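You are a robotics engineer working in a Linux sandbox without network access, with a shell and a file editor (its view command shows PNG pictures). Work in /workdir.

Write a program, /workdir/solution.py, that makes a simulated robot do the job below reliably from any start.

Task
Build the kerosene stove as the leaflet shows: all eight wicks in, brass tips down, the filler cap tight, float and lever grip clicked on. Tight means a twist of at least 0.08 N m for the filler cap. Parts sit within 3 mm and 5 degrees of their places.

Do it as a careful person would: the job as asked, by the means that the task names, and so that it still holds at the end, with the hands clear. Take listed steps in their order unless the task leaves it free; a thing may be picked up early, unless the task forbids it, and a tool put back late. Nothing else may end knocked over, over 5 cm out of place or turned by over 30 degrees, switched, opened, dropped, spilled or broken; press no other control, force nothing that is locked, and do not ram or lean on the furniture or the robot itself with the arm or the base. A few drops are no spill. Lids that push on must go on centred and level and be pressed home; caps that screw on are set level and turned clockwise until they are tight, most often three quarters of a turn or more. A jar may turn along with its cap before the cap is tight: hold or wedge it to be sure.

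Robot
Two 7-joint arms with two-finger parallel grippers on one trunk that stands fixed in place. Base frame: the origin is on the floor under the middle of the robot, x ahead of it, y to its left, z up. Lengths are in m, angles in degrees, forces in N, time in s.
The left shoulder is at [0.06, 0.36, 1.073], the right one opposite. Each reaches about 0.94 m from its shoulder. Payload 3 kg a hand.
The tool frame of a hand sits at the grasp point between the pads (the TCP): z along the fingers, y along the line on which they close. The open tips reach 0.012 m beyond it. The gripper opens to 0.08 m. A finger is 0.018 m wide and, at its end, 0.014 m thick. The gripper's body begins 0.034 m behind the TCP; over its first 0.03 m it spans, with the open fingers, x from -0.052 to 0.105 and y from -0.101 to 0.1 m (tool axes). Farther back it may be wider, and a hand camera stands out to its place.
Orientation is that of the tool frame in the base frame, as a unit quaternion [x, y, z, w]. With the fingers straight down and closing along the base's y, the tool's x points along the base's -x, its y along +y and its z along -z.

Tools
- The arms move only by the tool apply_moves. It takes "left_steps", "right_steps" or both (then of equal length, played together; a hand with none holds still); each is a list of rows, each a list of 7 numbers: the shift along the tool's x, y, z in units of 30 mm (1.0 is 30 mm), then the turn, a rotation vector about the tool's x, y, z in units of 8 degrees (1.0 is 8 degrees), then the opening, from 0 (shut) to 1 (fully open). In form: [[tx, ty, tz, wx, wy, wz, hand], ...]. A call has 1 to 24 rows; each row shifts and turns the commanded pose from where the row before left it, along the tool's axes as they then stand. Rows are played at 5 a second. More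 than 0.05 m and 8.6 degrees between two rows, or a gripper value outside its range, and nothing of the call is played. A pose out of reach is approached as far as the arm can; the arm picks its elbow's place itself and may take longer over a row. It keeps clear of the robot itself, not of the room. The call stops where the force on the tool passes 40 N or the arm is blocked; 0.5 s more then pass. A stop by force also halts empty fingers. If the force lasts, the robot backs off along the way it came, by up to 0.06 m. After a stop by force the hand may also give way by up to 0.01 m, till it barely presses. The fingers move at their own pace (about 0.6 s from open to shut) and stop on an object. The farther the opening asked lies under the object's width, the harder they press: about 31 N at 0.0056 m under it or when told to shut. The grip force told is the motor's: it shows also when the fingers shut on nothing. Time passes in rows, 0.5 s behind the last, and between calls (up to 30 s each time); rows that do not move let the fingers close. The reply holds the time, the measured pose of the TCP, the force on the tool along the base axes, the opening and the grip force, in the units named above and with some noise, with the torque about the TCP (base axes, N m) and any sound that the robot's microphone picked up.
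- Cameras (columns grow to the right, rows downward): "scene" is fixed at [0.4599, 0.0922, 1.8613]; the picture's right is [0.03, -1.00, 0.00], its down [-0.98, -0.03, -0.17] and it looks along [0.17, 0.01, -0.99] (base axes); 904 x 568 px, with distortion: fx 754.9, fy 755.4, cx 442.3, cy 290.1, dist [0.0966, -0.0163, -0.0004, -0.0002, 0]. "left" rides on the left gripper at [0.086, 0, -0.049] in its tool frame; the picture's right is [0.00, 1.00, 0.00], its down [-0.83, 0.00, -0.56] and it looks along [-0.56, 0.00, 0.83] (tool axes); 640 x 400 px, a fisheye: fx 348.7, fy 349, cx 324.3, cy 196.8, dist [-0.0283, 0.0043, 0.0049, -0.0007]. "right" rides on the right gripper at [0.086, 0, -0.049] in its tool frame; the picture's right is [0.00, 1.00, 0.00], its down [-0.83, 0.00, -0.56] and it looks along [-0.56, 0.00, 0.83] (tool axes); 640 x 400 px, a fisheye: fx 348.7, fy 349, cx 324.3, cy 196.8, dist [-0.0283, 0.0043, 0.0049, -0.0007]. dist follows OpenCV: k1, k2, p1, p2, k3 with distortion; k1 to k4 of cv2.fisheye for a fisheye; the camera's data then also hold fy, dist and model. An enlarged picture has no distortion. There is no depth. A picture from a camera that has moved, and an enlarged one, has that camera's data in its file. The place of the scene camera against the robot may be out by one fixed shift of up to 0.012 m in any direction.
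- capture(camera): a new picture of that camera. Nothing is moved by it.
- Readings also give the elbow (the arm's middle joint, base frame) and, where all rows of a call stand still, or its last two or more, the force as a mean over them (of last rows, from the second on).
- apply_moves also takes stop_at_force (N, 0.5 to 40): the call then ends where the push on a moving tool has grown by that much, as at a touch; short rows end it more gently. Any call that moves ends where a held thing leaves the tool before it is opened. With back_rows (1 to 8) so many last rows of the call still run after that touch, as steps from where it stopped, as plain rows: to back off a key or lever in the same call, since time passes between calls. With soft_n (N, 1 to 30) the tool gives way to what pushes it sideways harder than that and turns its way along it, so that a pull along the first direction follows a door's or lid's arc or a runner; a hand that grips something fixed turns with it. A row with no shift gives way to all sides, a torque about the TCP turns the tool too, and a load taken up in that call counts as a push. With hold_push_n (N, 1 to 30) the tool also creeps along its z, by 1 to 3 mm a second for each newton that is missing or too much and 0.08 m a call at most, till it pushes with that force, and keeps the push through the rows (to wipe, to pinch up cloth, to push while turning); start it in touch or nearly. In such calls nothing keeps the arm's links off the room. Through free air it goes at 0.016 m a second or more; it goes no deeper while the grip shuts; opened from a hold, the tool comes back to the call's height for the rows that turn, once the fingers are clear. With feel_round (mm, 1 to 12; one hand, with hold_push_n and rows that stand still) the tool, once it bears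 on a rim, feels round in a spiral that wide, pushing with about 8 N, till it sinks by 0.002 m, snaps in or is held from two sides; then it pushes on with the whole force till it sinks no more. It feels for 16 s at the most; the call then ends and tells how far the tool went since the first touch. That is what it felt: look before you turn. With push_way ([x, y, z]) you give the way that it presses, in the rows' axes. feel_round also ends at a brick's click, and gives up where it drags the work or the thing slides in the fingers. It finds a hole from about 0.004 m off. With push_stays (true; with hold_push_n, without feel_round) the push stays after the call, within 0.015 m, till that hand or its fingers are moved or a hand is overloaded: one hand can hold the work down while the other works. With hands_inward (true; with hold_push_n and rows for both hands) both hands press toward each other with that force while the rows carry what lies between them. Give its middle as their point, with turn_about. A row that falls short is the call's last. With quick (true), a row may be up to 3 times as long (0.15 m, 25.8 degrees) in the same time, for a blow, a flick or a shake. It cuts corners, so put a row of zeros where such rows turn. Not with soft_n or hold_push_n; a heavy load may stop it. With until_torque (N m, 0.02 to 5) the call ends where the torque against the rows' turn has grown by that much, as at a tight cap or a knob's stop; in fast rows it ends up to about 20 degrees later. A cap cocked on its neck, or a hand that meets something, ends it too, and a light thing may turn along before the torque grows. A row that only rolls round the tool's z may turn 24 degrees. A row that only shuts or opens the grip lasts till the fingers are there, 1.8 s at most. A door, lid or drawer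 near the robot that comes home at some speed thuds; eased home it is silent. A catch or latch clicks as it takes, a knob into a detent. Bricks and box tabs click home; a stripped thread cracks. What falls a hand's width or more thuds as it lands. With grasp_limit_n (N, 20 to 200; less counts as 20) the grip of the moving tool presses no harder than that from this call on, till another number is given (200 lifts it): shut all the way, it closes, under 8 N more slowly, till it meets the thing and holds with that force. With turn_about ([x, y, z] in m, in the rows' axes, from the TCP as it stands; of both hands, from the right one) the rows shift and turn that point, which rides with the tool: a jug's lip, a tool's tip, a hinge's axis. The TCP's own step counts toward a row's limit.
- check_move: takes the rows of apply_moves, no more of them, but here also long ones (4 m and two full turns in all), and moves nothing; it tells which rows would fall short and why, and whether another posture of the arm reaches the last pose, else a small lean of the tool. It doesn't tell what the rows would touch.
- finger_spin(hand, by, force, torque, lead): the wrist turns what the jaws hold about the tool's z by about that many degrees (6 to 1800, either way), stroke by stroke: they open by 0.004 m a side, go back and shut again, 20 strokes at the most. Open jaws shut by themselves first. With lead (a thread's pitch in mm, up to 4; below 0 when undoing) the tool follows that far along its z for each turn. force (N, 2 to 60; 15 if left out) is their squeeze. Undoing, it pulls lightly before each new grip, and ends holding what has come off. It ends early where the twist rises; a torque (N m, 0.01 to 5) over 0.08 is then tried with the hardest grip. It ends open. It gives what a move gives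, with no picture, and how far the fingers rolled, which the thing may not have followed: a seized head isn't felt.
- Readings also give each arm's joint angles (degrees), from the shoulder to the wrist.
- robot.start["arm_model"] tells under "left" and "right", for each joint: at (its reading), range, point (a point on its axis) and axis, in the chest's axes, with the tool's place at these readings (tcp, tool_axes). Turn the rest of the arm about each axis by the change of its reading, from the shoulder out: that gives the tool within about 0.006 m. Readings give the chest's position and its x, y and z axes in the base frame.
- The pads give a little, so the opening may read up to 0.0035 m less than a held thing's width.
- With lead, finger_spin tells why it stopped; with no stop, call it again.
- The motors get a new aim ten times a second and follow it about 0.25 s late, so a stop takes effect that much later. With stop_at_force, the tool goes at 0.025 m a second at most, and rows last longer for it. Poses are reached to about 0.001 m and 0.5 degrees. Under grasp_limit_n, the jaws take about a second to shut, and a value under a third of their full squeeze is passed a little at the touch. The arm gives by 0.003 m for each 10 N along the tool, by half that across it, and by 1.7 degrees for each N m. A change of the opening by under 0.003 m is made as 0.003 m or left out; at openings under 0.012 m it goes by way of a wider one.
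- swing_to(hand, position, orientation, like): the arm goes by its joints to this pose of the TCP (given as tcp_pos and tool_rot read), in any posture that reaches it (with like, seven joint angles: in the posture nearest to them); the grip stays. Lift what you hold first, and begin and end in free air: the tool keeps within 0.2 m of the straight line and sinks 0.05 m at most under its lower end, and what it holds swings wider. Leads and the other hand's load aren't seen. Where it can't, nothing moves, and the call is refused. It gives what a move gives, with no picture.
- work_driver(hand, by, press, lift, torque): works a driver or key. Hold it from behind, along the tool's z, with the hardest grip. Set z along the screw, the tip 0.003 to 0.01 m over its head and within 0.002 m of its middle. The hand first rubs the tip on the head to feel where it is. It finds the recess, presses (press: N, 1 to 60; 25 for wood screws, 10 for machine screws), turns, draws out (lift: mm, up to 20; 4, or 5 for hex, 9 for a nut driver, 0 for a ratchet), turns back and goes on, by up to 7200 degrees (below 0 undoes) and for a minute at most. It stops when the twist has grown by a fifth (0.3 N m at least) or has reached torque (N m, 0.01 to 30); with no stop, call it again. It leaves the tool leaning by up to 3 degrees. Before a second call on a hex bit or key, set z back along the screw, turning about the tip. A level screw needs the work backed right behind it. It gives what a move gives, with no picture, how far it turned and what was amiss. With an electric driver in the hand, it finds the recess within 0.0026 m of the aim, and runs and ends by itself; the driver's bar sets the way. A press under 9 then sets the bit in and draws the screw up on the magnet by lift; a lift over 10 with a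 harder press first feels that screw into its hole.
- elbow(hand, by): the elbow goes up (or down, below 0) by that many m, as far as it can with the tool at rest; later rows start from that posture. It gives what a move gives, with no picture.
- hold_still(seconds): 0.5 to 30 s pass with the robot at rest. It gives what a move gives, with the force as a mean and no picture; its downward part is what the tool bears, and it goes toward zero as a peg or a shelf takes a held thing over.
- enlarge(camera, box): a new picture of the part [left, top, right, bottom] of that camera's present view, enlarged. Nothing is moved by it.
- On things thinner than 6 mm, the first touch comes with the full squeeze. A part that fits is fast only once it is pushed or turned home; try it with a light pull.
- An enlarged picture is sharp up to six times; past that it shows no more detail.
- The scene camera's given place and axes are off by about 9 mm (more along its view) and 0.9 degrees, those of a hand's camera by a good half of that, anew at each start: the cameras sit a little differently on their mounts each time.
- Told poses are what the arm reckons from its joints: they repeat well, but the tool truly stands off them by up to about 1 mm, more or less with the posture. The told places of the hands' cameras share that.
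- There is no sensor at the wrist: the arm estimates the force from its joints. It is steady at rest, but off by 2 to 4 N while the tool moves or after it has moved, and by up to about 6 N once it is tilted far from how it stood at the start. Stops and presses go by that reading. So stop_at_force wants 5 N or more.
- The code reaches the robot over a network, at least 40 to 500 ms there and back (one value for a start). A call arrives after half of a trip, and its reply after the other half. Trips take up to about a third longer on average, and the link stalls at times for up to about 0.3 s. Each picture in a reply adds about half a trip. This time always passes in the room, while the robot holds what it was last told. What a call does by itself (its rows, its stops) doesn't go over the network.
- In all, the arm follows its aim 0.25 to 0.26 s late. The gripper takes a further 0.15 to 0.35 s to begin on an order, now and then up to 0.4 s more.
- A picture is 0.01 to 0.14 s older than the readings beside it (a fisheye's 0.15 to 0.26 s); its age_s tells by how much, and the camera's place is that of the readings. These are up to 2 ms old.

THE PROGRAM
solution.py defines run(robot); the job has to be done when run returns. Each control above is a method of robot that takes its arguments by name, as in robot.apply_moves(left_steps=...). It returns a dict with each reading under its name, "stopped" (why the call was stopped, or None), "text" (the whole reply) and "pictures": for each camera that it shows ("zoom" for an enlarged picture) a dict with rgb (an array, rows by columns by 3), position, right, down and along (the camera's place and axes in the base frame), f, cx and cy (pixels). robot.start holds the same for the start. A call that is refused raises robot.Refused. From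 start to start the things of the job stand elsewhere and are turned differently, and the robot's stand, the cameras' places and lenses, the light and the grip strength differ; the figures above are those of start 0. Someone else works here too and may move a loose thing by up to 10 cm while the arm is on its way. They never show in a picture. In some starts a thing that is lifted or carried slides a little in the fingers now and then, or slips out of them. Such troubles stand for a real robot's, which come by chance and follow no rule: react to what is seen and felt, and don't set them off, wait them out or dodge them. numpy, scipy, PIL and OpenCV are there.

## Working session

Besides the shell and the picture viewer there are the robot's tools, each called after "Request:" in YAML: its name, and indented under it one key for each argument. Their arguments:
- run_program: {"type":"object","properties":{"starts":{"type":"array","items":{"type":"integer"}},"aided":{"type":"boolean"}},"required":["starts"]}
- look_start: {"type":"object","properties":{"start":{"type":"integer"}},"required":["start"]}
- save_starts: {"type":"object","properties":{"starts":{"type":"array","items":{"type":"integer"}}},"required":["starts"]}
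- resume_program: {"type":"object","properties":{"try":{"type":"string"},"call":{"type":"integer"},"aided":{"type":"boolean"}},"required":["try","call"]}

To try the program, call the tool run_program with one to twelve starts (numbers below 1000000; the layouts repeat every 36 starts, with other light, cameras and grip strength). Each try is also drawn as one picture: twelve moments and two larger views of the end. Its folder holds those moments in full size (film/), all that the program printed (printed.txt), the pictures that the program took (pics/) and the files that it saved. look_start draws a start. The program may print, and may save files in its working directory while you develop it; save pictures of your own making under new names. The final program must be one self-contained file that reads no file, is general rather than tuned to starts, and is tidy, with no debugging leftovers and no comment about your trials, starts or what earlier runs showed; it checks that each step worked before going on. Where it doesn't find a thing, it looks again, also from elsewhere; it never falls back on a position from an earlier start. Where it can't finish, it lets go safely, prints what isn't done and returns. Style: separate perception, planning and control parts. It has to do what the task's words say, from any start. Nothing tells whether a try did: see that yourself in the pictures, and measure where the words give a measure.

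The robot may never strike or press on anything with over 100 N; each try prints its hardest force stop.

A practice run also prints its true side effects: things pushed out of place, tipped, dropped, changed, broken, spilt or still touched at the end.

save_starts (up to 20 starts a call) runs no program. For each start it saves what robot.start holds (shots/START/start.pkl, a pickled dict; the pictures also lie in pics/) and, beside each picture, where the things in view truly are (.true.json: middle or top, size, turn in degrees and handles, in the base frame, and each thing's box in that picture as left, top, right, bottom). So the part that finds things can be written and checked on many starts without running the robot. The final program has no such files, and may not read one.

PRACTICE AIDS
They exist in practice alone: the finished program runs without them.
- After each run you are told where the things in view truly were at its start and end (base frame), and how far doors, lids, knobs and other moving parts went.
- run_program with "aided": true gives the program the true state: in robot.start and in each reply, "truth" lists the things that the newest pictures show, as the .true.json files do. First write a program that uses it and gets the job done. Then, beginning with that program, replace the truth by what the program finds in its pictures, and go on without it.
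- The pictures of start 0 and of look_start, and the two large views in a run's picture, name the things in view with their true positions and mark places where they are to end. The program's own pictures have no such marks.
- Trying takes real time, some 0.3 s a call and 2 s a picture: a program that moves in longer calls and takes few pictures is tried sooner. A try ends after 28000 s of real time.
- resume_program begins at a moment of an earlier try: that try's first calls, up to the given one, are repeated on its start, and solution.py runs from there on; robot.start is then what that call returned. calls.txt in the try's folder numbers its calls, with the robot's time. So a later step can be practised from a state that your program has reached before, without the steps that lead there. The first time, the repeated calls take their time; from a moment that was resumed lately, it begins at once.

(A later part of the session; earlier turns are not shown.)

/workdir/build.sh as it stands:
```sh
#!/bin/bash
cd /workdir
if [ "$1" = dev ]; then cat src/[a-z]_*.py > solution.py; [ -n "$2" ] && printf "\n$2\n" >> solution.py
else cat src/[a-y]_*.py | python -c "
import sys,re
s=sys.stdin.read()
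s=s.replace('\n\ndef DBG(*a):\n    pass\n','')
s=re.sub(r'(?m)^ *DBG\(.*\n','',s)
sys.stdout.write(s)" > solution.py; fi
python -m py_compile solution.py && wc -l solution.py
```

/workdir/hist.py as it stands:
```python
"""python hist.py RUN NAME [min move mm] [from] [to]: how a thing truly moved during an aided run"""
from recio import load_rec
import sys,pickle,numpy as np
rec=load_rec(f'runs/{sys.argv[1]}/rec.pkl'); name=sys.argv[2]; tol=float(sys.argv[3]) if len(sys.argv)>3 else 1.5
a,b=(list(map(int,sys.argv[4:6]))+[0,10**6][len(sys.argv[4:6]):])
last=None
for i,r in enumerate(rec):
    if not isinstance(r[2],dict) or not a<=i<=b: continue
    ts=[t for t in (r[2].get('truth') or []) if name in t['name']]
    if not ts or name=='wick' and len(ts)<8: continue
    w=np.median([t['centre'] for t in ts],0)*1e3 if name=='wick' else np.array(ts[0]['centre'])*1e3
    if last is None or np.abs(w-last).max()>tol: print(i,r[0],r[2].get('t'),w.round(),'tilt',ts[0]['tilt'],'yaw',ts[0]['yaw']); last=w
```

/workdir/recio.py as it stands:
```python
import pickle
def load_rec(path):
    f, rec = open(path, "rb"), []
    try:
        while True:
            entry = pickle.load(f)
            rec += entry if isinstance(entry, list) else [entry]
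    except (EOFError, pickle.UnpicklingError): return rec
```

```bash
cd /workdir && grep -v '^ ' runs/025_start159/log.txt | grep -n -B8 -A10 '##' | cut -c1-220 | head -90
```

```text
20-PRESSED -1.6 [-0.4, 0.8, 18.4] True
21-TANK tank 0.88 () moved [-0.1, -0.1, 0.0] by 0.0 yaw 0.1 
22-SEAT lever grip 0.86 (2,) moved [0.4, -0.1, 0.0] by 0.2 yaw 120.1 [true1: err [0.4, -1.3, -1.1] tilt 0 vs 0.8]
23-DONE lever grip [0.23, -0.48, -0.44] 0.75 True
24-MOVE float SHOVE right 0.7 [-67.61, -18.12, 0.0] -75/0 w0.08
25-CONFIRM float 0.73 () moved [-0.8, -2.1, -0.0] by 1.4 yaw 1.4 [true1: err [-0.2, -1.3, -0.7] tilt 96 vs 95.9]
26-VIEWS float [183, 190, 196]
27-FOUND float [0.1, 0.09, 0.07, 0.08, 0.1, 0.04] [153, 177, 158, 151, 158, 120] None 
28:## Taking stock: the float is not where it was left
29-VIEWS float [226, 233, 239]
30-FOUND float [0.77, 0.77, 0.25, 0.28, 0.29, 0.24] [96, 96, 91, 22, 64, 101] [569.66, -20.11, 761.16] [true1: err [-0.3, -1.1, -0.8] tilt 96 vs 95.8]
31-MOVE float filler cap left 0.3 -150/-0>-120/-0 final=False
32-CONFIRM filler cap 0.77 () moved [-0.1, -0.4, -0.0] by 0.0 yaw -0.0 [true1: err [0.2, -0.9, -0.4] tilt 0 vs 1.4]
33-HELD filler cap 0.67 (2,) moved [0.3, 0.5, 0.3] by 0.2 yaw -0.0 [true1: err [0.4, -0.5, -1.1] tilt 1 vs 0.2]
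34-VIEWS filler cap [272, 278, 284]
35-FOUND filler cap [0.77, 0.48, 0.77, 0.77, 0.77, 0.77] [0, 179, 0, 0, 0, 0] [565.49, 323.58, 756.74] [true1: err [-0.5, -1.4, -1.3] tilt 0 vs 0.0]
36-MOVE float SHOVE right 1.0 [-30.31, -17.5, 0.0] -60/0 w0.08
37-CONFIRM float 0.7 () moved [0.1, 0.2, -0.0] by 0.2 yaw 0.2 [true1: err [-0.3, -0.9, -0.8] tilt 96 vs 95.8]
38-VIEWS float [306, 313, 319]
--
97-CONFIRM wick 0.71 () moved [1.2, 2.1, 0.0] by 0.0 yaw 0.0 [true1: err [0.4, 0.1, -1.4] tilt 0 vs 0.0]
98-TANK tank 0.79 () moved [-0.3, 0.0, -0.0] by 0.0 yaw -0.0 
99-HELD wick 0.77 (2,) moved [-0.4, -0.1, 0.0] by 0.2 yaw 0.0 [true1: err [0.6, -1.0, -1.4] tilt 0 vs 0.2]
100-TANK tank 0.78 () moved [0.2, -0.1, 0.0] by 0.0 yaw -0.0 
101-SEAT wick 0.62 (2,) moved [-0.3, 0.1, -29.6] by 0.7 yaw 40.0 [true1: err [-0.2, -1.0, -0.5] tilt 0 vs 0.7]
102-DONE wick [-0.16, 0.02, 0.47] 0.65 False
103-MOVE wick wick right 0.1 -150/0>180/0 final=True
104-CONFIRM wick 0.71 () moved [-0.4, 2.6, 0.0] by 0.0 yaw 0.0 [true1: err [0.2, -0.1, -1.4] tilt 0 vs 0.0]
105:## Planning anew: the wick has shifted
106-MOVE wick wick right 0.1 -140/0>-170/0 final=True
107-CONFIRM wick 0.72 () moved [-0.5, -0.4, 0.0] by 0.0 yaw 0.0 [true1: err [-0.3, -0.5, -1.4] tilt 0 vs 0.0]
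108-TANK tank 0.79 () moved [-0.1, 0.0, -0.0] by 0.0 yaw 0.0 
109-HELD wick 0.79 (2,) moved [0.4, 0.2, 0.2] by 0.4 yaw -0.0 [true1: err [-0.4, -0.9, -1.9] tilt 1 vs 0.7]
110-TANK tank 0.79 () moved [-0.1, -0.0, 0.0] by 0.0 yaw 0.1 
111-SEAT wick 0.64 (2,) moved [0.1, -0.3, -29.6] by 0.3 yaw 29.8 [true1: err [0.2, -1.0, -0.8] tilt 0 vs 0.5]
112-DONE wick [-0.28, 0.25, 0.2] 0.48 False
113-MOVE wick wick right 0.1 -150/0>180/0 final=True
114-CONFIRM wick 0.69 () moved [0.1, 2.6, 0.0] by 0.0 yaw 0.0 [true1: err [0.3, -0.1, -1.4] tilt 0 vs 0.0]
115:## Planning anew: the wick has shifted
116-MOVE wick wick right 0.2 -140/0>180/0 final=True
117-CONFIRM wick 0.75 () moved [-0.3, -0.5, 0.0] by 0.0 yaw 0.0 [true1: err [0.0, -0.5, -1.4] tilt 0 vs 0.0]
118-TANK tank 0.75 () moved [0.1, 0.3, 0.0] by 0.0 yaw -0.0 
119-HELD wick 0.77 (2,) moved [0.8, 0.1, 1.0] by 0.4 yaw -0.0 [true1: err [0.4, -0.7, -0.9] tilt 0 vs 0.8]
120-TANK tank 0.76 () moved [-0.1, 0.1, 0.0] by 0.0 yaw 0.0 
121-SEAT wick 0.63 (2,) moved [0.3, -0.2, -29.6] by 0.8 yaw 40.4 [true1: err [0.4, -0.5, -0.6] tilt 0 vs 0.8]
122-DONE wick [0.29, 0.11, 0.44] 0.76 False
123-MOVE wick wick right 1.7 -150/0>170/0 final=True
124-CONFIRM wick 0.76 () moved [0.1, 1.9, 0.0] by 0.0 yaw -0.0 [true1: err [0.0, -0.4, -1.4] tilt 0 vs 0.0]
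125-TANK tank 0.74 () moved [0.0, -0.2, 0.0] by 0.0 yaw -0.1 
--
164-DONE flame plate [0.43, -0.02, 0.37] 0.11 False
165-MOVE pot stand pot stand left 0.5 31/-0>30/-0 final=True
166-CONFIRM pot stand 0.82 () moved [0.2, -0.2, 0.0] by 0.0 yaw 0.1 [true1: err [0.4, -0.5, -1.4] tilt 0 vs 0.0]
167-TANK tank 0.69 () moved [0.6, 0.1, -0.0] by 0.0 yaw 0.9 
168-HELD pot stand 0.81 (2,) moved [-0.6, 1.0, -0.3] by 0.6 yaw -0.2 [true1: err [0.9, -1.2, -0.8] tilt 0 vs 0.5]
169-TANK tank 0.72 () moved [1.1, 0.1, -0.0] by 0.0 yaw -0.4 
170-SEAT pot stand 0.8 (2,) moved [-0.5, -0.6, -2.8] by 0.3 yaw -0.0 [true1: err [0.8, -0.7, -0.9] tilt 0 vs 0.1]
171-DONE pot stand [-0.36, -0.41, 0.03] 0.09 False
172:## The stove is built.
```

```bash
cd /workdir && grep -n -B10 -A22 'has turned in the' runs/025_start158/log.txt | cut -c1-250; echo; grep -n -B14 -A12 'MOVE float SHOVE right 0.7' runs/025_start159/log.txt | cut -c1-250 | tail -14; python hist.py 025_start159 float | head -20
```

```text
834-  795 apply r  n1 t1230.0 [0.7492, -0.2509, 0.84] yaw-20 tilt0 q[-6, 44, 19, 91, -18, 48, -140] F[-0.1, -0.2, 1.9] Tz-0.18 w0.0019   
835-  796 apply r  n4 t1231.6 [0.7493, -0.2502, 0.8624] yaw-20 tilt0 q[-7, 42, 19, 91, -17, 50, -141] F[-0.5, -2.3, 0.9] Tz-0.18 w0.005   
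836-  797 apply r  n9 t1234.3 [0.7493, -0.2507, 0.9597] yaw-20 tilt0 q[-8, 34, 22, 89, -15, 60, -142] F[-0.1, -1.9, -0.4] Tz-0.33 w0.0019   
837-  799 apply r {'stop_at_force': 15} n1 t1235.6 [0.7493, -0.2507, 0.9591] yaw-20 tilt-0 q[-9, 34, 22, 89, -14, 60, -143] F[-1.0, -1.9, 0.5] Tz-0.23 w0.0019   
838-  800 apply r {'stop_at_force': 10} n1 t1236.5 [0.7495, -0.2508, 0.9554] yaw-20 tilt-0 q[-9, 35, 22, 89, -14, 59, -143] F[-0.1, -1.6, 1.0] Tz-0.13 w0.0019   
839-  801 apply r {'stop_at_force': 10} n3 t1237.9 [0.7491, -0.2508, 0.9445] yaw-20 tilt-0 q[-9, 35, 22, 89, -14, 58, -143] F[0.1, -0.7, 3.0] Tz-0.03 w0.0019   
840-  802 apply r {'stop_at_force': 10} n13 t1242.6 [0.7491, -0.2501, 0.8468] yaw-20 tilt0 q[-7, 44, 20, 91, -18, 48, -141] F[0.4, -0.8, 2.2] Tz-0.21 w0.0019   
841-  803 apply r {'stop_at_force': 10} n3 t1244.0 [0.7493, -0.251, 0.8415] yaw-20 tilt-0 q[-8, 44, 20, 91, -18, 48, -142] F[-1.1, -0.9, 2.8] Tz0.0 w0.0019   
842-  804 apply r  n1 t1245.3 [0.7494, -0.251, 0.8416] yaw-20 tilt-0 q[-8, 44, 20, 90, -18, 49, -142] F[-0.9, -1.1, 2.0] Tz0.08 w0.0058   
843-  805 apply r  n4 t1246.8 [0.749, -0.2506, 0.8701] yaw-20 tilt-0 q[-8, 42, 21, 91, -17, 51, -142] F[-1.5, -2.0, 1.7] Tz-0.41 w0.0058   
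844:## Taking stock: the outer sleeve has turned in the fingers
845-  806 apply r {'stop_at_force': 15} n14 t1252.1 [0.7488, -0.2505, 0.9806] yaw-20 tilt-0 q[-10, 33, 23, 88, -14, 62, -144] F[-0.9, -1.4, 0.7] Tz-0.41 w0.0058   
846-  807 apply r  n15 t1256.0 [0.4385, -0.4589, 1.0888] yaw-121 tilt-28 q[-32, -30, 5, 148, 34, 65, -103] F[0.2, 0.6, 0.9] Tz-0.16 w0.0058   
847-  808 apply r  n1 t1257.9 [0.4387, -0.4586, 1.0889] yaw-120 tilt-28 q[-32, -30, 5, 148, 34, 65, -103] F[-0.1, 1.0, 1.2] Tz-0.15 w0.0797   
848-  810 apply l  n17 t1262.3 [0.6568, 0.0879, 1.1091] yaw15 tilt22 q[22, 9, 6, 106, -22, 50, -125] F[-0.4, 0.4, -0.3] Tz-0.01 w0.08   
849-  812 enlar l {'box': [346, 64, 640, 366]}    
850-  813 enlar l {'box': [158, 0, 502, 338]}    
851-  814 enlar l {'box': [0, 0, 310, 276]}    
852-  816 apply l  n7 t1267.2 [0.6585, 0.3245, 1.1098] yaw30 tilt22 q[9, -1, -4, 120, -18, 45, -134] F[0.1, -0.7, -0.7] Tz0.09 w0.08   
853-  818 enlar l {'box': [325, 101, 624, 400]}    
854-  819 enlar l {'box': [154, 0, 498, 335]}    
855-  820 apply l  n15 t1273.0 [0.4402, 0.4598, 1.0902] yaw120 tilt-28 q[-6, -32, -19, 149, 21, 59, -92] F[-2.4, -0.2, -1.6] Tz0.14 w0.08   
856-  822 apply r  n18 t1277.7 [0.6557, -0.1486, 1.1107] yaw0 tilt22 q[-9, 4, 30, 115, -15, 42, -150] F[-2.2, -0.6, 2.0] Tz-0.07 w0.0797   
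857-  824 enlar r {'box': [345, 18, 640, 315]}    
858-  825 enlar r {'box': [156, 0, 488, 329]}    
859-  826 enlar r {'box': [2, 17, 300, 315]}    
860-  828 apply r  n7 t1282.7 [0.6561, -0.3866, 1.1103] yaw-15 tilt22 q[-19, -3, 17, 123, -6, 38, -163] F[-1.7, -0.5, 1.9] Tz-0.13 w0.0797   
861-  830 enlar r {'box': [157, 0, 490, 328]}    
862-  831 enlar r {'box': [13, 61, 308, 356]}    
863-  STOCK wick block 0.86
864-  STOCK pot stand 0.83
865-  STOCK heat jacket 0.81
866-  STOCK outer sleeve False

155-DONE lever grip [0.23, -0.48, -0.44] 0.75 True
156:MOVE float SHOVE right 0.7 [-67.61, -18.12, 0.0] -75/0 w0.08
157-  161 apply l  n5 t289.9 [0.7968, 0.02, 0.9232] yaw-40 tilt10 q[-1, 65, 49, 56, -46, 65, -180] F[-0.7, -0.2, -0.2] Tz0.07 w0.0328   cpu7.5
158-  162 apply l  n23 t295.2 [0.4377, 0.4595, 1.0902] yaw120 tilt-28 q[-66, -37, 34, 146, 49, 77, -114] F[0.0, 1.0, 0.1] Tz0.09 w0.0328   
159-  163 swing l  n0 t297.1 [0.4395, 0.4596, 1.0901] yaw120 tilt-28 q[-26, -30, 0, 148, 32, 64, -101] F[-0.8, 1.7, 1.3] Tz0.17 w0.0328   
160-  164 apply l  n1 t298.5 [0.4399, 0.4599, 1.0902] yaw120 tilt-28 q[-26, -30, 0, 148, 32, 64, -101] F[0.3, 1.6, 1.8] Tz0.12 w0.08   
161-  165 apply r  n1 t299.2 [0.4396, -0.46, 1.089] yaw-120 tilt-28 q[-13, -30, -11, 148, 26, 61, -96] F[0.3, -0.8, -1.5] Tz0.0 w0.08   
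162-  167 apply r  n15 t302.9 [0.5866, 0.0062, 0.9232] yaw-75 tilt0 q[19, 27, 17, 106, -10, 49, -64] F[0.0, -2.1, -0.1] Tz-0.23 w0.08   
163-  168 apply r  n11 t305.7 [0.5874, 0.0059, 0.8031] yaw-75 tilt-0 q[21, 39, 14, 105, -15, 37, -61] F[-1.2, -0.8, 0.2] Tz-0.14 w0.08   
164-  170 enlar r {'box': [209, 177, 357, 325]}    
165-CONFIRM float 0.73 () moved [-0.8, -2.1, -0.0] by 1.4 yaw 1.4 [true1: err [-0.2, -1.3, -0.7] tilt 96 vs 95.9]
166-  171 apply r {'stop_at_force': 12} n1 t307.8 [0.587, 0.0057, 0.7986] yaw-75 tilt-0 q[21, 40, 14, 105, -15, 37, -61] F[-0.6, -0.6, -0.3] Tz-0.02 w0.08   
167-  172 apply r {'stop_at_force': 12} n3 t309.0 [0.5855, 0.0058, 0.7889] yaw-75 tilt-0 q[22, 41, 14, 105, -15, 36, -60] F[0.1, -1.1, 0.7] Tz-0.03 w0.08   
168-  173 apply r {'stop_at_force': 12} n4 t310.5 [0.5869, 0.0051, 0.7694] yaw-75 tilt0 q[22, 43, 13, 104, -16, 35, -60] F[-1.5, -0.9, -0.7] Tz-0.04 w0.08   
0 start 0.0 [607.  13. 762.] tilt 96 yaw -25.0
144 apply_moves 266.9 [605.  10. 762.] tilt 96 yaw -92.0
175 apply_moves 316.5 [570. -19. 762.] tilt 96 yaw -104.0
298 apply_moves 563.7 [542. -37. 762.] tilt 90 yaw -59.0
331 apply_moves 625.5 [542. -37. 781.] tilt 96 yaw -87.0
333 apply_moves 627.6 [542. -36. 872.] tilt 96 yaw -87.0
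334 apply_moves 631.4 [ 624. -485.  872.] tilt 95 yaw 167.0
335 apply_moves 635.9 [ 624. -484.  776.] tilt 95 yaw 167.0
341 apply_moves 639.9 [ 624. -484.  772.] tilt 95 yaw 167.0
342 apply_moves 641.1 [ 626. -485.  767.] tilt 95 yaw 168.0
343 apply_moves 642.2 [ 625. -484.  762.] tilt 95 yaw 168.0
373 apply_moves 691.0 [ 625. -484.  781.] tilt 96 yaw 162.0
375 apply_moves 693.1 [ 624. -484.  889.] tilt 96 yaw 162.0
376 apply_moves 698.4 [ 766. -198.  876.] tilt 11 yaw 68.0
377 apply_moves 699.8 [ 784. -154.  877.] tilt 1 yaw 90.0
378 apply_moves 701.8 [ 784. -154.  842.] tilt 1 yaw 90.0
384 apply_moves 705.5 [ 782. -153.  839.] tilt 0 yaw 90.0
385 apply_moves 706.7 [ 782. -152.  829.] tilt 0 yaw 90.0
386 apply_moves 707.5 [ 782. -153.  827.] tilt 0 yaw 90.0
387 apply_moves 708.6 [ 782. -152.  821.] tilt 1 yaw 90.0
```

```bash
cd /workdir && ./build.sh dev
```

```text
2359 solution.py
```

Request:
run_program:
  starts: [147,187,205,206,207,208,209,210,211,212,214,215]
  aided: true

```text
start 147: the program ran to its end; ended at 2082 s after 1302 calls; force stops 0; side effects: none; picture: runs/026_start147/film.png
truly, at the start (base frame, m): stove wick middle [0.571, 0.232, 0.797], turned -90.0 degrees; stove wick middle [0.609, 0.232, 0.797], turned -90.0 degrees; stove wick middle [0.571, 0.194, 0.797], turned -90.0 degrees; stove wick middle [0.609, 0.194, 0.797], turned -90.0 degrees; stove wick middle [0.571, 0.156, 0.797], turned -90.0 degrees; stove wick middle [0.609, 0.156, 0.797], turned -90.0 degrees; stove wick middle [0.571, 0.118, 0.797], turned -90.0 degrees; stove wick middle [0.609, 0.118, 0.797], turned -90.0 degrees; inner sleeve middle [0.552, -0.176, 0.796], turned 71.0 degrees; outer sleeve middle [0.787, -0.229, 0.794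], turned -173.0 degrees; heat jacket middle [0.76, -0.38, 0.792], turned -90.0 degrees; flame plate middle [0.633, -0.388, 0.761], turned 69.0 degrees; pot stand middle [0.751, 0.317, 0.821], turned 7.0 degrees; filler cap middle [0.61, 0.082, 0.758], turned 78.0 degrees; oil float middle [0.591, -0.02, 0.762], turned 169.0 degrees; lever grip middle [0.528, 0.177, 0.762], turned 41.0 degrees
truly, at the end (base frame, m): stove wick middle [0.7, -0.014, 0.805], turned -151.0 degrees; stove wick middle [0.777, -0.047, 0.805], turned -109.0 degrees; stove wick middle [0.723, 0.009, 0.805], turned -100.0 degrees; stove wick middle [0.755, -0.069, 0.805], turned -110.0 degrees; stove wick middle [0.756, 0.008, 0.805], turned -165.0 degrees; stove wick middle [0.724, -0.07, 0.805], turned -100.0 degrees; stove wick middle [0.778, -0.015, 0.805], turned -100.0 degrees; stove wick middle [0.7, -0.047, 0.805], turned -109.0 degrees; inner sleeve middle [0.74, -0.031, 0.868], turned 90.0 degrees; outer sleeve middle [0.738, -0.031, 0.859], turned -152.0 degrees; heat jacket middle [0.739, -0.03, 0.85], turned -50.0 degrees; flame plate middle [0.74, -0.031, 0.917], turned 139.0 degrees; pot stand middle [0.739, -0.03, 0.873], turned 30.0 degrees; filler cap middle [0.655, -0.03, 0.811], turned 90.0 degrees; oil float middle [0.781, -0.103, 0.819], turned -140.0 degrees; lever grip middle [0.797, 0.068, 0.82], turned 2.0 degrees
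Taking stock: the inner sleeve has slipped out of the fingers
Taking stock: the heat jacket has slipped out of the fingers
The stove is built.
cpu 334 MB 217

start 187: the program ran to its end; ended at 1107 s after 849 calls; force stops 0; side effects: none; picture: runs/026_start187/film.png
truly, at the start (base frame, m): stove wick middle [0.521, 0.132, 0.797], turned -90.0 degrees; stove wick middle [0.559, 0.132, 0.797], turned -90.0 degrees; stove wick middle [0.521, 0.094, 0.797], turned -90.0 degrees; stove wick middle [0.559, 0.094, 0.797], turned -90.0 degrees; stove wick middle [0.521, 0.056, 0.797], turned -90.0 degrees; stove wick middle [0.559, 0.056, 0.797], turned -90.0 degrees; stove wick middle [0.521, 0.018, 0.797], turned -90.0 degrees; stove wick middle [0.559, 0.018, 0.797], turned -90.0 degrees; inner sleeve middle [0.609, -0.316, 0.796], turned 116.0 degrees; outer sleeve middle [0.72, -0.32, 0.794], turned -90.0 degrees; heat jacket middle [0.721, -0.491, 0.792], turned 77.0 degrees; flame plate middle [0.567, -0.476, 0.761], turned 73.0 degrees; pot stand middle [0.703, 0.135, 0.821], turned -90.0 degrees; filler cap middle [0.47, -0.368, 0.758], turned -149.0 degrees; oil float middle [0.54, -0.21, 0.765], turned -90.0 degrees; lever grip middle [0.54, -0.26, 0.762], turned 86.0 degrees
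truly, at the end (base frame, m): stove wick middle [0.65, -0.114, 0.805], turned -89.0 degrees; stove wick middle [0.728, -0.146, 0.805], turned -100.0 degrees; stove wick middle [0.673, -0.091, 0.805], turned -107.0 degrees; stove wick middle [0.705, -0.168, 0.805], turned -99.0 degrees; stove wick middle [0.706, -0.091, 0.805], turned -131.0 degrees; stove wick middle [0.674, -0.169, 0.805], turned -90.0 degrees; stove wick middle [0.728, -0.113, 0.805], turned -130.0 degrees; stove wick middle [0.651, -0.145, 0.805], turned -92.0 degrees; inner sleeve middle [0.69, -0.129, 0.868], turned 155.0 degrees; outer sleeve middle [0.689, -0.129, 0.859], turned -70.0 degrees; heat jacket middle [0.69, -0.13, 0.85], turned 79.0 degrees; flame plate middle [0.69, -0.129, 0.917], turned 134.0 degrees; pot stand middle [0.69, -0.13, 0.873], turned -90.0 degrees; filler cap middle [0.606, -0.13, 0.811], turned -124.0 degrees; oil float middle [0.732, -0.203, 0.819], turned -129.0 degrees; lever grip middle [0.746, -0.031, 0.82], turned 105.0 degrees
The stove is built.
cpu 135 MB 219

start 205: the program ran to its end; ended at 1214 s after 900 calls; force stops 0; side effects: none; picture: runs/026_start205/film.png
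truly, at the start (base frame, m): stove wick middle [0.521, 0.182, 0.797], turned -90.0 degrees; stove wick middle [0.559, 0.182, 0.797], turned -90.0 degrees; stove wick middle [0.521, 0.144, 0.797], turned -90.0 degrees; stove wick middle [0.559, 0.144, 0.797], turned -90.0 degrees; stove wick middle [0.521, 0.106, 0.797], turned -90.0 degrees; stove wick middle [0.559, 0.106, 0.797], turned -90.0 degrees; stove wick middle [0.521, 0.068, 0.797], turned -90.0 degrees; stove wick middle [0.559, 0.068, 0.797], turned -90.0 degrees; inner sleeve middle [0.604, -0.289, 0.796], turned -4.0 degrees; outer sleeve middle [0.72, -0.27, 0.794], turned -90.0 degrees; heat jacket middle [0.734, -0.457, 0.792], turned -87.0 degrees; flame plate middle [0.502, -0.375, 0.761], turned 2.0 degrees; pot stand middle [0.7, 0.261, 0.821], turned -7.0 degrees; filler cap middle [0.454, 0.069, 0.753], turned -158.0 degrees; oil float middle [0.54, -0.16, 0.765], turned -90.0 degrees; lever grip middle [0.495, -0.222, 0.762], turned 143.0 degrees
truly, at the end (base frame, m): stove wick middle [0.651, -0.062, 0.805], turned -131.0 degrees; stove wick middle [0.728, -0.095, 0.805], turned -167.0 degrees; stove wick middle [0.674, -0.04, 0.805], turned -96.0 degrees; stove wick middle [0.705, -0.118, 0.805], turned -131.0 degrees; stove wick middle [0.706, -0.04, 0.805], turned -121.0 degrees; stove wick middle [0.672, -0.117, 0.805], turned -125.0 degrees; stove wick middle [0.729, -0.063, 0.805], turned -131.0 degrees; stove wick middle [0.651, -0.094, 0.805], turned -122.0 degrees; inner sleeve middle [0.69, -0.078, 0.868], turned 45.0 degrees; outer sleeve middle [0.69, -0.079, 0.859], turned -62.0 degrees; heat jacket middle [0.689, -0.079, 0.85], turned -29.0 degrees; flame plate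 middle [0.69, -0.078, 0.917], turned -20.0 degrees; pot stand middle [0.69, -0.078, 0.873], turned -91.0 degrees; filler cap middle [0.606, -0.077, 0.811], turned -5.0 degrees; oil float middle [0.73, -0.152, 0.819], turned -61.0 degrees; lever grip middle [0.748, 0.019, 0.82], turned -178.0 degrees
Taking stock: the outer sleeve has turned in the fingers
The stove is built.
cpu 135 MB 220

start 206: the program ran to its end; ended at 1966 s after 1332 calls; force stops 0; side effects: none; picture: runs/026_start206/film.png
truly, at the start (base frame, m): stove wick middle [0.471, 0.132, 0.797], turned -90.0 degrees; stove wick middle [0.509, 0.132, 0.797], turned -90.0 degrees; stove wick middle [0.471, 0.094, 0.797], turned -90.0 degrees; stove wick middle [0.509, 0.094, 0.797], turned -90.0 degrees; stove wick middle [0.471, 0.056, 0.797], turned -90.0 degrees; stove wick middle [0.509, 0.056, 0.797], turned -90.0 degrees; stove wick middle [0.471, 0.018, 0.797], turned -90.0 degrees; stove wick middle [0.509, 0.018, 0.797], turned -90.0 degrees; inner sleeve middle [0.477, -0.293, 0.796], turned -23.0 degrees; outer sleeve middle [0.672, -0.365, 0.794], turned 35.0 degrees; heat jacket middle [0.656, -0.52, 0.792], turned -1.0 degrees; flame plate middle [0.479, -0.506, 0.761], turned -125.0 degrees; pot stand middle [0.625, 0.195, 0.821], turned -87.0 degrees; filler cap middle [0.407, -0.088, 0.754], turned -74.0 degrees; oil float middle [0.49, -0.21, 0.765], turned -90.0 degrees; lever grip middle [0.541, 0.058, 0.762], turned 10.0 degrees
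truly, at the end (base frame, m): stove wick middle [0.601, -0.112, 0.805], turned -131.0 degrees; stove wick middle [0.678, -0.145, 0.805], turned -104.0 degrees; stove wick middle [0.624, -0.09, 0.805], turned -135.0 degrees; stove wick middle [0.655, -0.168, 0.805], turned -140.0 degrees; stove wick middle [0.656, -0.09, 0.805], turned -137.0 degrees; stove wick middle [0.623, -0.168, 0.805], turned -121.0 degrees; stove wick middle [0.679, -0.113, 0.805], turned -90.0 degrees; stove wick middle [0.6, -0.145, 0.805], turned -101.0 degrees; inner sleeve middle [0.639, -0.13, 0.868], turned 27.0 degrees; outer sleeve middle [0.638, -0.129, 0.859], turned 64.0 degrees; heat jacket middle [0.639, -0.129, 0.85], turned 68.0 degrees; flame plate middle [0.639, -0.13, 0.917], turned -117.0 degrees; pot stand middle [0.903, 0.388, 0.81], turned -130.0 degrees; filler cap middle [0.555, -0.128, 0.811], turned 124.0 degrees; oil float middle [0.681, -0.203, 0.819], turned -140.0 degrees; lever grip middle [0.698, -0.031, 0.82], turned 111.0 degrees
Taking stock: the pot stand has slipped out of the fingers
Taking stock: not to be seen: pot stand
Taking stock: not to be seen: pot stand
Taking stock: not to be seen: pot stand
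Taking stock: not to be seen: pot stand
Taking stock: not to be seen: pot stand
Taking stock: not to be seen: pot stand
Taking stock: not to be seen: pot stand
Taking stock: not to be seen: pot stand
Taking stock: not to be seen: pot stand
Not done: pot stand
cpu 257 MB 270

start 207: the program ran to its end; ended at 1160 s after 901 calls; force stops 0; side effects: none; picture: runs/026_start207/film.png
truly, at the start (base frame, m): stove wick middle [0.521, 0.182, 0.797], turned -90.0 degrees; stove wick middle [0.559, 0.182, 0.797], turned -90.0 degrees; stove wick middle [0.521, 0.144, 0.797], turned -90.0 degrees; stove wick middle [0.559, 0.144, 0.797], turned -90.0 degrees; stove wick middle [0.521, 0.106, 0.797], turned -90.0 degrees; stove wick middle [0.559, 0.106, 0.797], turned -90.0 degrees; stove wick middle [0.521, 0.068, 0.797], turned -90.0 degrees; stove wick middle [0.559, 0.068, 0.797], turned -90.0 degrees; inner sleeve middle [0.472, -0.268, 0.796], turned -171.0 degrees; outer sleeve middle [0.72, -0.27, 0.794], turned -90.0 degrees; heat jacket middle [0.71, -0.43, 0.792], turned -90.0 degrees; flame plate middle [0.573, -0.433, 0.761], turned 23.0 degrees; pot stand middle [0.706, 0.265, 0.821], turned 13.0 degrees; filler cap middle [0.488, -0.073, 0.758], turned 86.0 degrees; oil float middle [0.555, -0.076, 0.762], turned -136.0 degrees; lever grip middle [0.487, -0.136, 0.762], turned -6.0 degrees
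truly, at the end (base frame, m): stove wick middle [0.651, -0.063, 0.805], turned -134.0 degrees; stove wick middle [0.728, -0.096, 0.805], turned -111.0 degrees; stove wick middle [0.674, -0.041, 0.805], turned -121.0 degrees; stove wick middle [0.705, -0.118, 0.805], turned -130.0 degrees; stove wick middle [0.705, -0.041, 0.805], turned -121.0 degrees; stove wick middle [0.673, -0.118, 0.805], turned -131.0 degrees; stove wick middle [0.728, -0.063, 0.805], turned -131.0 degrees; stove wick middle [0.65, -0.095, 0.805], turned -120.0 degrees; inner sleeve middle [0.689, -0.08, 0.868], turned -133.0 degrees; outer sleeve middle [0.69, -0.08, 0.859], turned -91.0 degrees; heat jacket middle [0.689, -0.08, 0.85], turned -39.0 degrees; flame plate middle [0.689, -0.079, 0.917], turned 23.0 degrees; pot stand middle [0.689, -0.079, 0.873], turned 30.0 degrees; filler cap middle [0.605, -0.078, 0.811], turned 45.0 degrees; oil float middle [0.73, -0.153, 0.819], turned -62.0 degrees; lever grip middle [0.747, 0.019, 0.82], turned -22.0 degrees
The stove is built.
cpu 149 MB 216

start 208: the program ran to its end; ended at 1186 s after 910 calls; force stops 0; side effects: none; picture: runs/026_start208/film.png
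truly, at the start (base frame, m): stove wick middle [0.621, 0.282, 0.797], turned -90.0 degrees; stove wick middle [0.659, 0.282, 0.797], turned -90.0 degrees; stove wick middle [0.621, 0.244, 0.797], turned -90.0 degrees; stove wick middle [0.659, 0.244, 0.797], turned -90.0 degrees; stove wick middle [0.621, 0.206, 0.797], turned -90.0 degrees; stove wick middle [0.659, 0.206, 0.797], turned -90.0 degrees; stove wick middle [0.621, 0.168, 0.797], turned -90.0 degrees; stove wick middle [0.659, 0.168, 0.797], turned -90.0 degrees; inner sleeve middle [0.638, -0.16, 0.796], turned -63.0 degrees; outer sleeve middle [0.849, -0.184, 0.794], turned 171.0 degrees; heat jacket middle [0.817, -0.376, 0.792], turned 82.0 degrees; flame plate middle [0.602, -0.288, 0.761], turned -142.0 degrees; pot stand middle [0.801, 0.319, 0.821], turned 157.0 degrees; filler cap middle [0.559, -0.03, 0.755], turned -155.0 degrees; oil float middle [0.651, 0.059, 0.762], turned 179.0 degrees; lever grip middle [0.614, 0.103, 0.762], turned -70.0 degrees
truly, at the end (base frame, m): stove wick middle [0.752, 0.037, 0.805], turned -61.0 degrees; stove wick middle [0.828, 0.005, 0.805], turned -150.0 degrees; stove wick middle [0.774, 0.059, 0.805], turned -160.0 degrees; stove wick middle [0.806, -0.018, 0.805], turned -150.0 degrees; stove wick middle [0.806, 0.059, 0.805], turned -140.0 degrees; stove wick middle [0.774, -0.018, 0.805], turned 39.0 degrees; stove wick middle [0.829, 0.037, 0.805], turned 169.0 degrees; stove wick middle [0.751, 0.005, 0.805], turned -70.0 degrees; inner sleeve middle [0.79, 0.021, 0.868], turned -64.0 degrees; outer sleeve middle [0.79, 0.02, 0.859], turned -169.0 degrees; heat jacket middle [0.791, 0.021, 0.85], turned 134.0 degrees; flame plate middle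 [0.79, 0.021, 0.917], turned 131.0 degrees; pot stand middle [0.79, 0.02, 0.873], turned 150.0 degrees; filler cap middle [0.706, 0.021, 0.811], turned -11.0 degrees; oil float middle [0.832, -0.052, 0.819], turned -131.0 degrees; lever grip middle [0.848, 0.119, 0.82], turned -140.0 degrees
The stove is built.
cpu 161 MB 217

start 209: the program ran to its end; ended at 1449 s after 1015 calls; force stops 0; side effects: none; picture: runs/026_start209/film.png
truly, at the start (base frame, m): stove wick middle [0.521, 0.182, 0.797], turned -90.0 degrees; stove wick middle [0.559, 0.182, 0.797], turned -90.0 degrees; stove wick middle [0.521, 0.144, 0.797], turned -90.0 degrees; stove wick middle [0.559, 0.144, 0.797], turned -90.0 degrees; stove wick middle [0.521, 0.106, 0.797], turned -90.0 degrees; stove wick middle [0.559, 0.106, 0.797], turned -90.0 degrees; stove wick middle [0.521, 0.068, 0.797], turned -90.0 degrees; stove wick middle [0.559, 0.068, 0.797], turned -90.0 degrees; inner sleeve middle [0.623, -0.258, 0.796], turned 79.0 degrees; outer sleeve middle [0.759, -0.267, 0.794], turned -3.0 degrees; heat jacket middle [0.651, -0.46, 0.792], turned -92.0 degrees; flame plate middle [0.489, -0.404, 0.761], turned 156.0 degrees; pot stand middle [0.703, 0.185, 0.821], turned -90.0 degrees; filler cap middle [0.49, -0.306, 0.758], turned 29.0 degrees; oil float middle [0.548, -0.155, 0.762], turned 144.0 degrees; lever grip middle [0.523, 0.028, 0.762], turned 17.0 degrees
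truly, at the end (base frame, m): stove wick middle [0.651, -0.064, 0.805], turned -130.0 degrees; stove wick middle [0.729, -0.096, 0.805], turned -100.0 degrees; stove wick middle [0.674, -0.042, 0.805], turned -131.0 degrees; stove wick middle [0.706, -0.119, 0.805], turned -99.0 degrees; stove wick middle [0.706, -0.042, 0.805], turned -120.0 degrees; stove wick middle [0.674, -0.12, 0.805], turned -134.0 degrees; stove wick middle [0.729, -0.064, 0.805], turned -130.0 degrees; stove wick middle [0.652, -0.098, 0.805], turned -119.0 degrees; inner sleeve middle [0.689, -0.081, 0.868], turned 69.0 degrees; outer sleeve middle [0.689, -0.081, 0.859], turned 67.0 degrees; heat jacket middle [0.69, -0.08, 0.85], turned -71.0 degrees; flame plate middle [0.689, -0.081, 0.917], turned 135.0 degrees; pot stand middle [0.69, -0.08, 0.873], turned -89.0 degrees; filler cap middle [0.606, -0.081, 0.811], turned -37.0 degrees; oil float middle [0.733, -0.153, 0.819], turned -90.0 degrees; lever grip middle [0.746, 0.019, 0.82], turned 27.0 degrees
Taking stock: the float does not keep still in the fingers
The stove is built.
cpu 173 MB 216

start 210: the program ran to its end; ended at 1604 s after 994 calls; force stops 0; side effects: none; picture: runs/026_start210/film.png
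truly, at the start (base frame, m): stove wick middle [0.521, 0.182, 0.797], turned -90.0 degrees; stove wick middle [0.559, 0.182, 0.797], turned -90.0 degrees; stove wick middle [0.521, 0.144, 0.797], turned -90.0 degrees; stove wick middle [0.559, 0.144, 0.797], turned -90.0 degrees; stove wick middle [0.521, 0.106, 0.797], turned -90.0 degrees; stove wick middle [0.559, 0.106, 0.797], turned -90.0 degrees; stove wick middle [0.521, 0.068, 0.797], turned -90.0 degrees; stove wick middle [0.559, 0.068, 0.797], turned -90.0 degrees; inner sleeve middle [0.514, -0.287, 0.796], turned -65.0 degrees; outer sleeve middle [0.746, -0.324, 0.794], turned 179.0 degrees; heat jacket middle [0.705, -0.472, 0.792], turned -15.0 degrees; flame plate middle [0.539, -0.445, 0.761], turned -29.0 degrees; pot stand middle [0.726, 0.271, 0.821], turned 96.0 degrees; filler cap middle [0.475, 0.012, 0.758], turned 4.0 degrees; oil float middle [0.553, -0.077, 0.762], turned 48.0 degrees; lever grip middle [0.693, 0.087, 0.762], turned 48.0 degrees
truly, at the end (base frame, m): stove wick middle [0.651, -0.063, 0.805], turned -132.0 degrees; stove wick middle [0.729, -0.096, 0.805], turned -103.0 degrees; stove wick middle [0.675, -0.039, 0.805], turned -121.0 degrees; stove wick middle [0.705, -0.118, 0.805], turned -141.0 degrees; stove wick middle [0.706, -0.04, 0.805], turned -90.0 degrees; stove wick middle [0.674, -0.118, 0.805], turned -131.0 degrees; stove wick middle [0.729, -0.064, 0.805], turned -100.0 degrees; stove wick middle [0.651, -0.094, 0.805], turned -121.0 degrees; inner sleeve middle [0.691, -0.079, 0.868], turned -6.0 degrees; outer sleeve middle [0.69, -0.079, 0.859], turned -141.0 degrees; heat jacket middle [0.69, -0.079, 0.85], turned 45.0 degrees; flame plate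 middle [0.69, -0.078, 0.917], turned -43.0 degrees; pot stand middle [0.69, -0.078, 0.873], turned 29.0 degrees; filler cap middle [0.606, -0.078, 0.811], turned -66.0 degrees; oil float middle [0.731, -0.152, 0.819], turned -134.0 degrees; lever grip middle [0.749, 0.019, 0.82], turned 62.0 degrees
Planning anew: the wick has shifted
Planning anew: the wick has shifted
Taking stock: the flame plate has slipped out of the fingers
The stove is built.
cpu 173 MB 217

start 211: the program ran to its end; ended at 1141 s after 908 calls; force stops 0; side effects: none; picture: runs/026_start211/film.png
truly, at the start (base frame, m): stove wick middle [0.521, 0.232, 0.797], turned -90.0 degrees; stove wick middle [0.559, 0.232, 0.797], turned -90.0 degrees; stove wick middle [0.521, 0.194, 0.797], turned -90.0 degrees; stove wick middle [0.559, 0.194, 0.797], turned -90.0 degrees; stove wick middle [0.521, 0.156, 0.797], turned -90.0 degrees; stove wick middle [0.559, 0.156, 0.797], turned -90.0 degrees; stove wick middle [0.521, 0.118, 0.797], turned -90.0 degrees; stove wick middle [0.559, 0.118, 0.797], turned -90.0 degrees; inner sleeve middle [0.593, -0.208, 0.796], turned -86.0 degrees; outer sleeve middle [0.746, -0.219, 0.794], turned -159.0 degrees; heat jacket middle [0.71, -0.38, 0.792], turned -90.0 degrees; flame plate middle [0.546, -0.394, 0.761], turned -157.0 degrees; pot stand middle [0.703, 0.275, 0.821], turned 99.0 degrees; filler cap middle [0.47, -0.283, 0.758], turned -86.0 degrees; oil float middle [0.558, -0.093, 0.762], turned 79.0 degrees; lever grip middle [0.516, -0.252, 0.762], turned 5.0 degrees
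truly, at the end (base frame, m): stove wick middle [0.652, -0.012, 0.805], turned -130.0 degrees; stove wick middle [0.728, -0.045, 0.805], turned -108.0 degrees; stove wick middle [0.674, 0.009, 0.805], turned -121.0 degrees; stove wick middle [0.705, -0.068, 0.805], turned -136.0 degrees; stove wick middle [0.706, 0.01, 0.805], turned -121.0 degrees; stove wick middle [0.673, -0.067, 0.805], turned -131.0 degrees; stove wick middle [0.729, -0.013, 0.805], turned -130.0 degrees; stove wick middle [0.651, -0.044, 0.805], turned -121.0 degrees; inner sleeve middle [0.689, -0.029, 0.868], turned -36.0 degrees; outer sleeve middle [0.69, -0.03, 0.859], turned -150.0 degrees; heat jacket middle [0.69, -0.029, 0.85], turned -82.0 degrees; flame plate middle [0.689, -0.029, 0.917], turned -78.0 degrees; pot stand middle [0.689, -0.029, 0.873], turned 29.0 degrees; filler cap middle [0.606, -0.028, 0.811], turned -72.0 degrees; oil float middle [0.731, -0.102, 0.819], turned -93.0 degrees; lever grip middle [0.748, 0.069, 0.82], turned 55.0 degrees
The stove is built.
cpu 151 MB 218

start 212: the program ran to its end; ended at 1309 s after 922 calls; force stops 0; side effects: none; picture: runs/026_start212/film.png
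truly, at the start (base frame, m): stove wick middle [0.621, 0.332, 0.797], turned -90.0 degrees; stove wick middle [0.659, 0.332, 0.797], turned -90.0 degrees; stove wick middle [0.621, 0.294, 0.797], turned -90.0 degrees; stove wick middle [0.659, 0.294, 0.797], turned -90.0 degrees; stove wick middle [0.621, 0.256, 0.797], turned -90.0 degrees; stove wick middle [0.659, 0.256, 0.797], turned -90.0 degrees; stove wick middle [0.621, 0.218, 0.797], turned -90.0 degrees; stove wick middle [0.659, 0.218, 0.797], turned -90.0 degrees; inner sleeve middle [0.594, -0.129, 0.796], turned 14.0 degrees; outer sleeve middle [0.82, -0.12, 0.794], turned -90.0 degrees; heat jacket middle [0.837, -0.276, 0.792], turned 91.0 degrees; flame plate middle [0.639, -0.225, 0.761], turned -7.0 degrees; pot stand middle [0.828, 0.407, 0.821], turned 114.0 degrees; filler cap middle [0.559, 0.21, 0.755], turned 120.0 degrees; oil float middle [0.661, 0.054, 0.762], turned 148.0 degrees; lever grip middle [0.785, 0.249, 0.762], turned -64.0 degrees
truly, at the end (base frame, m): stove wick middle [0.751, 0.087, 0.805], turned -150.0 degrees; stove wick middle [0.829, 0.054, 0.805], turned 179.0 degrees; stove wick middle [0.774, 0.109, 0.805], turned -149.0 degrees; stove wick middle [0.805, 0.031, 0.805], turned -160.0 degrees; stove wick middle [0.806, 0.109, 0.805], turned -151.0 degrees; stove wick middle [0.774, 0.032, 0.805], turned -160.0 degrees; stove wick middle [0.829, 0.086, 0.805], turned -130.0 degrees; stove wick middle [0.751, 0.054, 0.805], turned -140.0 degrees; inner sleeve middle [0.79, 0.071, 0.868], turned 44.0 degrees; outer sleeve middle [0.79, 0.07, 0.859], turned -92.0 degrees; heat jacket middle [0.789, 0.07, 0.85], turned 72.0 degrees; flame plate middle [0.79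, 0.07, 0.917], turned 22.0 degrees; pot stand middle [0.789, 0.071, 0.873], turned 30.0 degrees; filler cap middle [0.706, 0.07, 0.811], turned -97.0 degrees; oil float middle [0.832, -0.003, 0.819], turned -158.0 degrees; lever grip middle [0.847, 0.169, 0.82], turned -164.0 degrees
Taking stock: the fingers did not close on the inner sleeve
The stove is built.
cpu 158 MB 217

start 214: the program ran to its end; ended at 1362 s after 1008 calls; force stops 0; side effects: none; picture: runs/026_start214/film.png
truly, at the start (base frame, m): stove wick middle [0.571, 0.232, 0.797], turned -90.0 degrees; stove wick middle [0.609, 0.232, 0.797], turned -90.0 degrees; stove wick middle [0.571, 0.194, 0.797], turned -90.0 degrees; stove wick middle [0.609, 0.194, 0.797], turned -90.0 degrees; stove wick middle [0.571, 0.156, 0.797], turned -90.0 degrees; stove wick middle [0.609, 0.156, 0.797], turned -90.0 degrees; stove wick middle [0.571, 0.118, 0.797], turned -90.0 degrees; stove wick middle [0.609, 0.118, 0.797], turned -90.0 degrees; inner sleeve middle [0.594, -0.188, 0.796], turned 54.0 degrees; outer sleeve middle [0.77, -0.22, 0.794], turned -90.0 degrees; heat jacket middle [0.757, -0.391, 0.792], turned 53.0 degrees; flame plate middle [0.551, -0.299, 0.761], turned -20.0 degrees; pot stand middle [0.805, 0.306, 0.817], turned 125.0 degrees; filler cap middle [0.676, -0.168, 0.758], turned -149.0 degrees; oil float middle [0.59, -0.11, 0.765], turned -90.0 degrees; lever grip middle [0.753, 0.114, 0.762], turned -177.0 degrees
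truly, at the end (base frame, m): stove wick middle [0.701, -0.013, 0.805], turned -132.0 degrees; stove wick middle [0.779, -0.045, 0.805], turned -121.0 degrees; stove wick middle [0.724, 0.009, 0.805], turned -91.0 degrees; stove wick middle [0.756, -0.068, 0.805], turned -120.0 degrees; stove wick middle [0.756, 0.009, 0.805], turned -163.0 degrees; stove wick middle [0.723, -0.068, 0.805], turned -90.0 degrees; stove wick middle [0.779, -0.013, 0.805], turned -96.0 degrees; stove wick middle [0.701, -0.045, 0.805], turned -140.0 degrees; inner sleeve middle [0.74, -0.029, 0.868], turned 23.0 degrees; outer sleeve middle [0.74, -0.029, 0.859], turned -163.0 degrees; heat jacket middle [0.74, -0.03, 0.85], turned 100.0 degrees; flame plate middle [0.741, -0.03, 0.917], turned 59.0 degrees; pot stand middle [0.739, -0.029, 0.873], turned 29.0 degrees; filler cap middle [0.656, -0.029, 0.811], turned -145.0 degrees; oil float middle [0.781, -0.102, 0.819], turned -116.0 degrees; lever grip middle [0.798, 0.069, 0.82], turned -166.0 degrees
Taking stock: the lever grip is no longer where it was
Taking stock: the outer sleeve has slipped out of the fingers
The stove is built.
cpu 160 MB 216

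start 215: the program ran to its end; ended at 1133 s after 857 calls; force stops 0; side effects: none; picture: runs/026_start215/film.png
truly, at the start (base frame, m): stove wick middle [0.621, 0.282, 0.797], turned -90.0 degrees; stove wick middle [0.659, 0.282, 0.797], turned -90.0 degrees; stove wick middle [0.621, 0.244, 0.797], turned -90.0 degrees; stove wick middle [0.659, 0.244, 0.797], turned -90.0 degrees; stove wick middle [0.621, 0.206, 0.797], turned -90.0 degrees; stove wick middle [0.659, 0.206, 0.797], turned -90.0 degrees; stove wick middle [0.621, 0.168, 0.797], turned -90.0 degrees; stove wick middle [0.659, 0.168, 0.797], turned -90.0 degrees; inner sleeve middle [0.614, 0.036, 0.796], turned -57.0 degrees; outer sleeve middle [0.82, -0.17, 0.794], turned -90.0 degrees; heat jacket middle [0.81, -0.33, 0.792], turned -90.0 degrees; flame plate middle [0.612, -0.297, 0.761], turned -43.0 degrees; pot stand middle [0.821, 0.359, 0.821], turned 103.0 degrees; filler cap middle [0.557, -0.138, 0.754], turned 65.0 degrees; oil float middle [0.64, -0.06, 0.765], turned -90.0 degrees; lever grip middle [0.621, 0.337, 0.762], turned 6.0 degrees
truly, at the end (base frame, m): stove wick middle [0.751, 0.036, 0.805], turned -160.0 degrees; stove wick middle [0.829, 0.004, 0.805], turned -180.0 degrees; stove wick middle [0.774, 0.06, 0.805], turned -51.0 degrees; stove wick middle [0.806, -0.018, 0.805], turned -150.0 degrees; stove wick middle [0.806, 0.059, 0.805], turned -150.0 degrees; stove wick middle [0.774, -0.019, 0.805], turned 130.0 degrees; stove wick middle [0.829, 0.036, 0.805], turned -140.0 degrees; stove wick middle [0.751, 0.004, 0.805], turned -139.0 degrees; inner sleeve middle [0.79, 0.021, 0.868], turned -98.0 degrees; outer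 sleeve middle [0.789, 0.02, 0.859], turned -69.0 degrees; heat jacket middle [0.789, 0.021, 0.85], turned -90.0 degrees; flame plate middle [0.79, 0.021, 0.917], turned 77.0 degrees; pot stand middle [0.789, 0.021, 0.873], turned 30.0 degrees; filler cap middle [0.706, 0.02, 0.811], turned 22.0 degrees; oil float middle [0.832, -0.052, 0.819], turned -130.0 degrees; lever grip middle [0.847, 0.119, 0.82], turned 20.0 degrees
The stove is built.
cpu 132 MB 219
```

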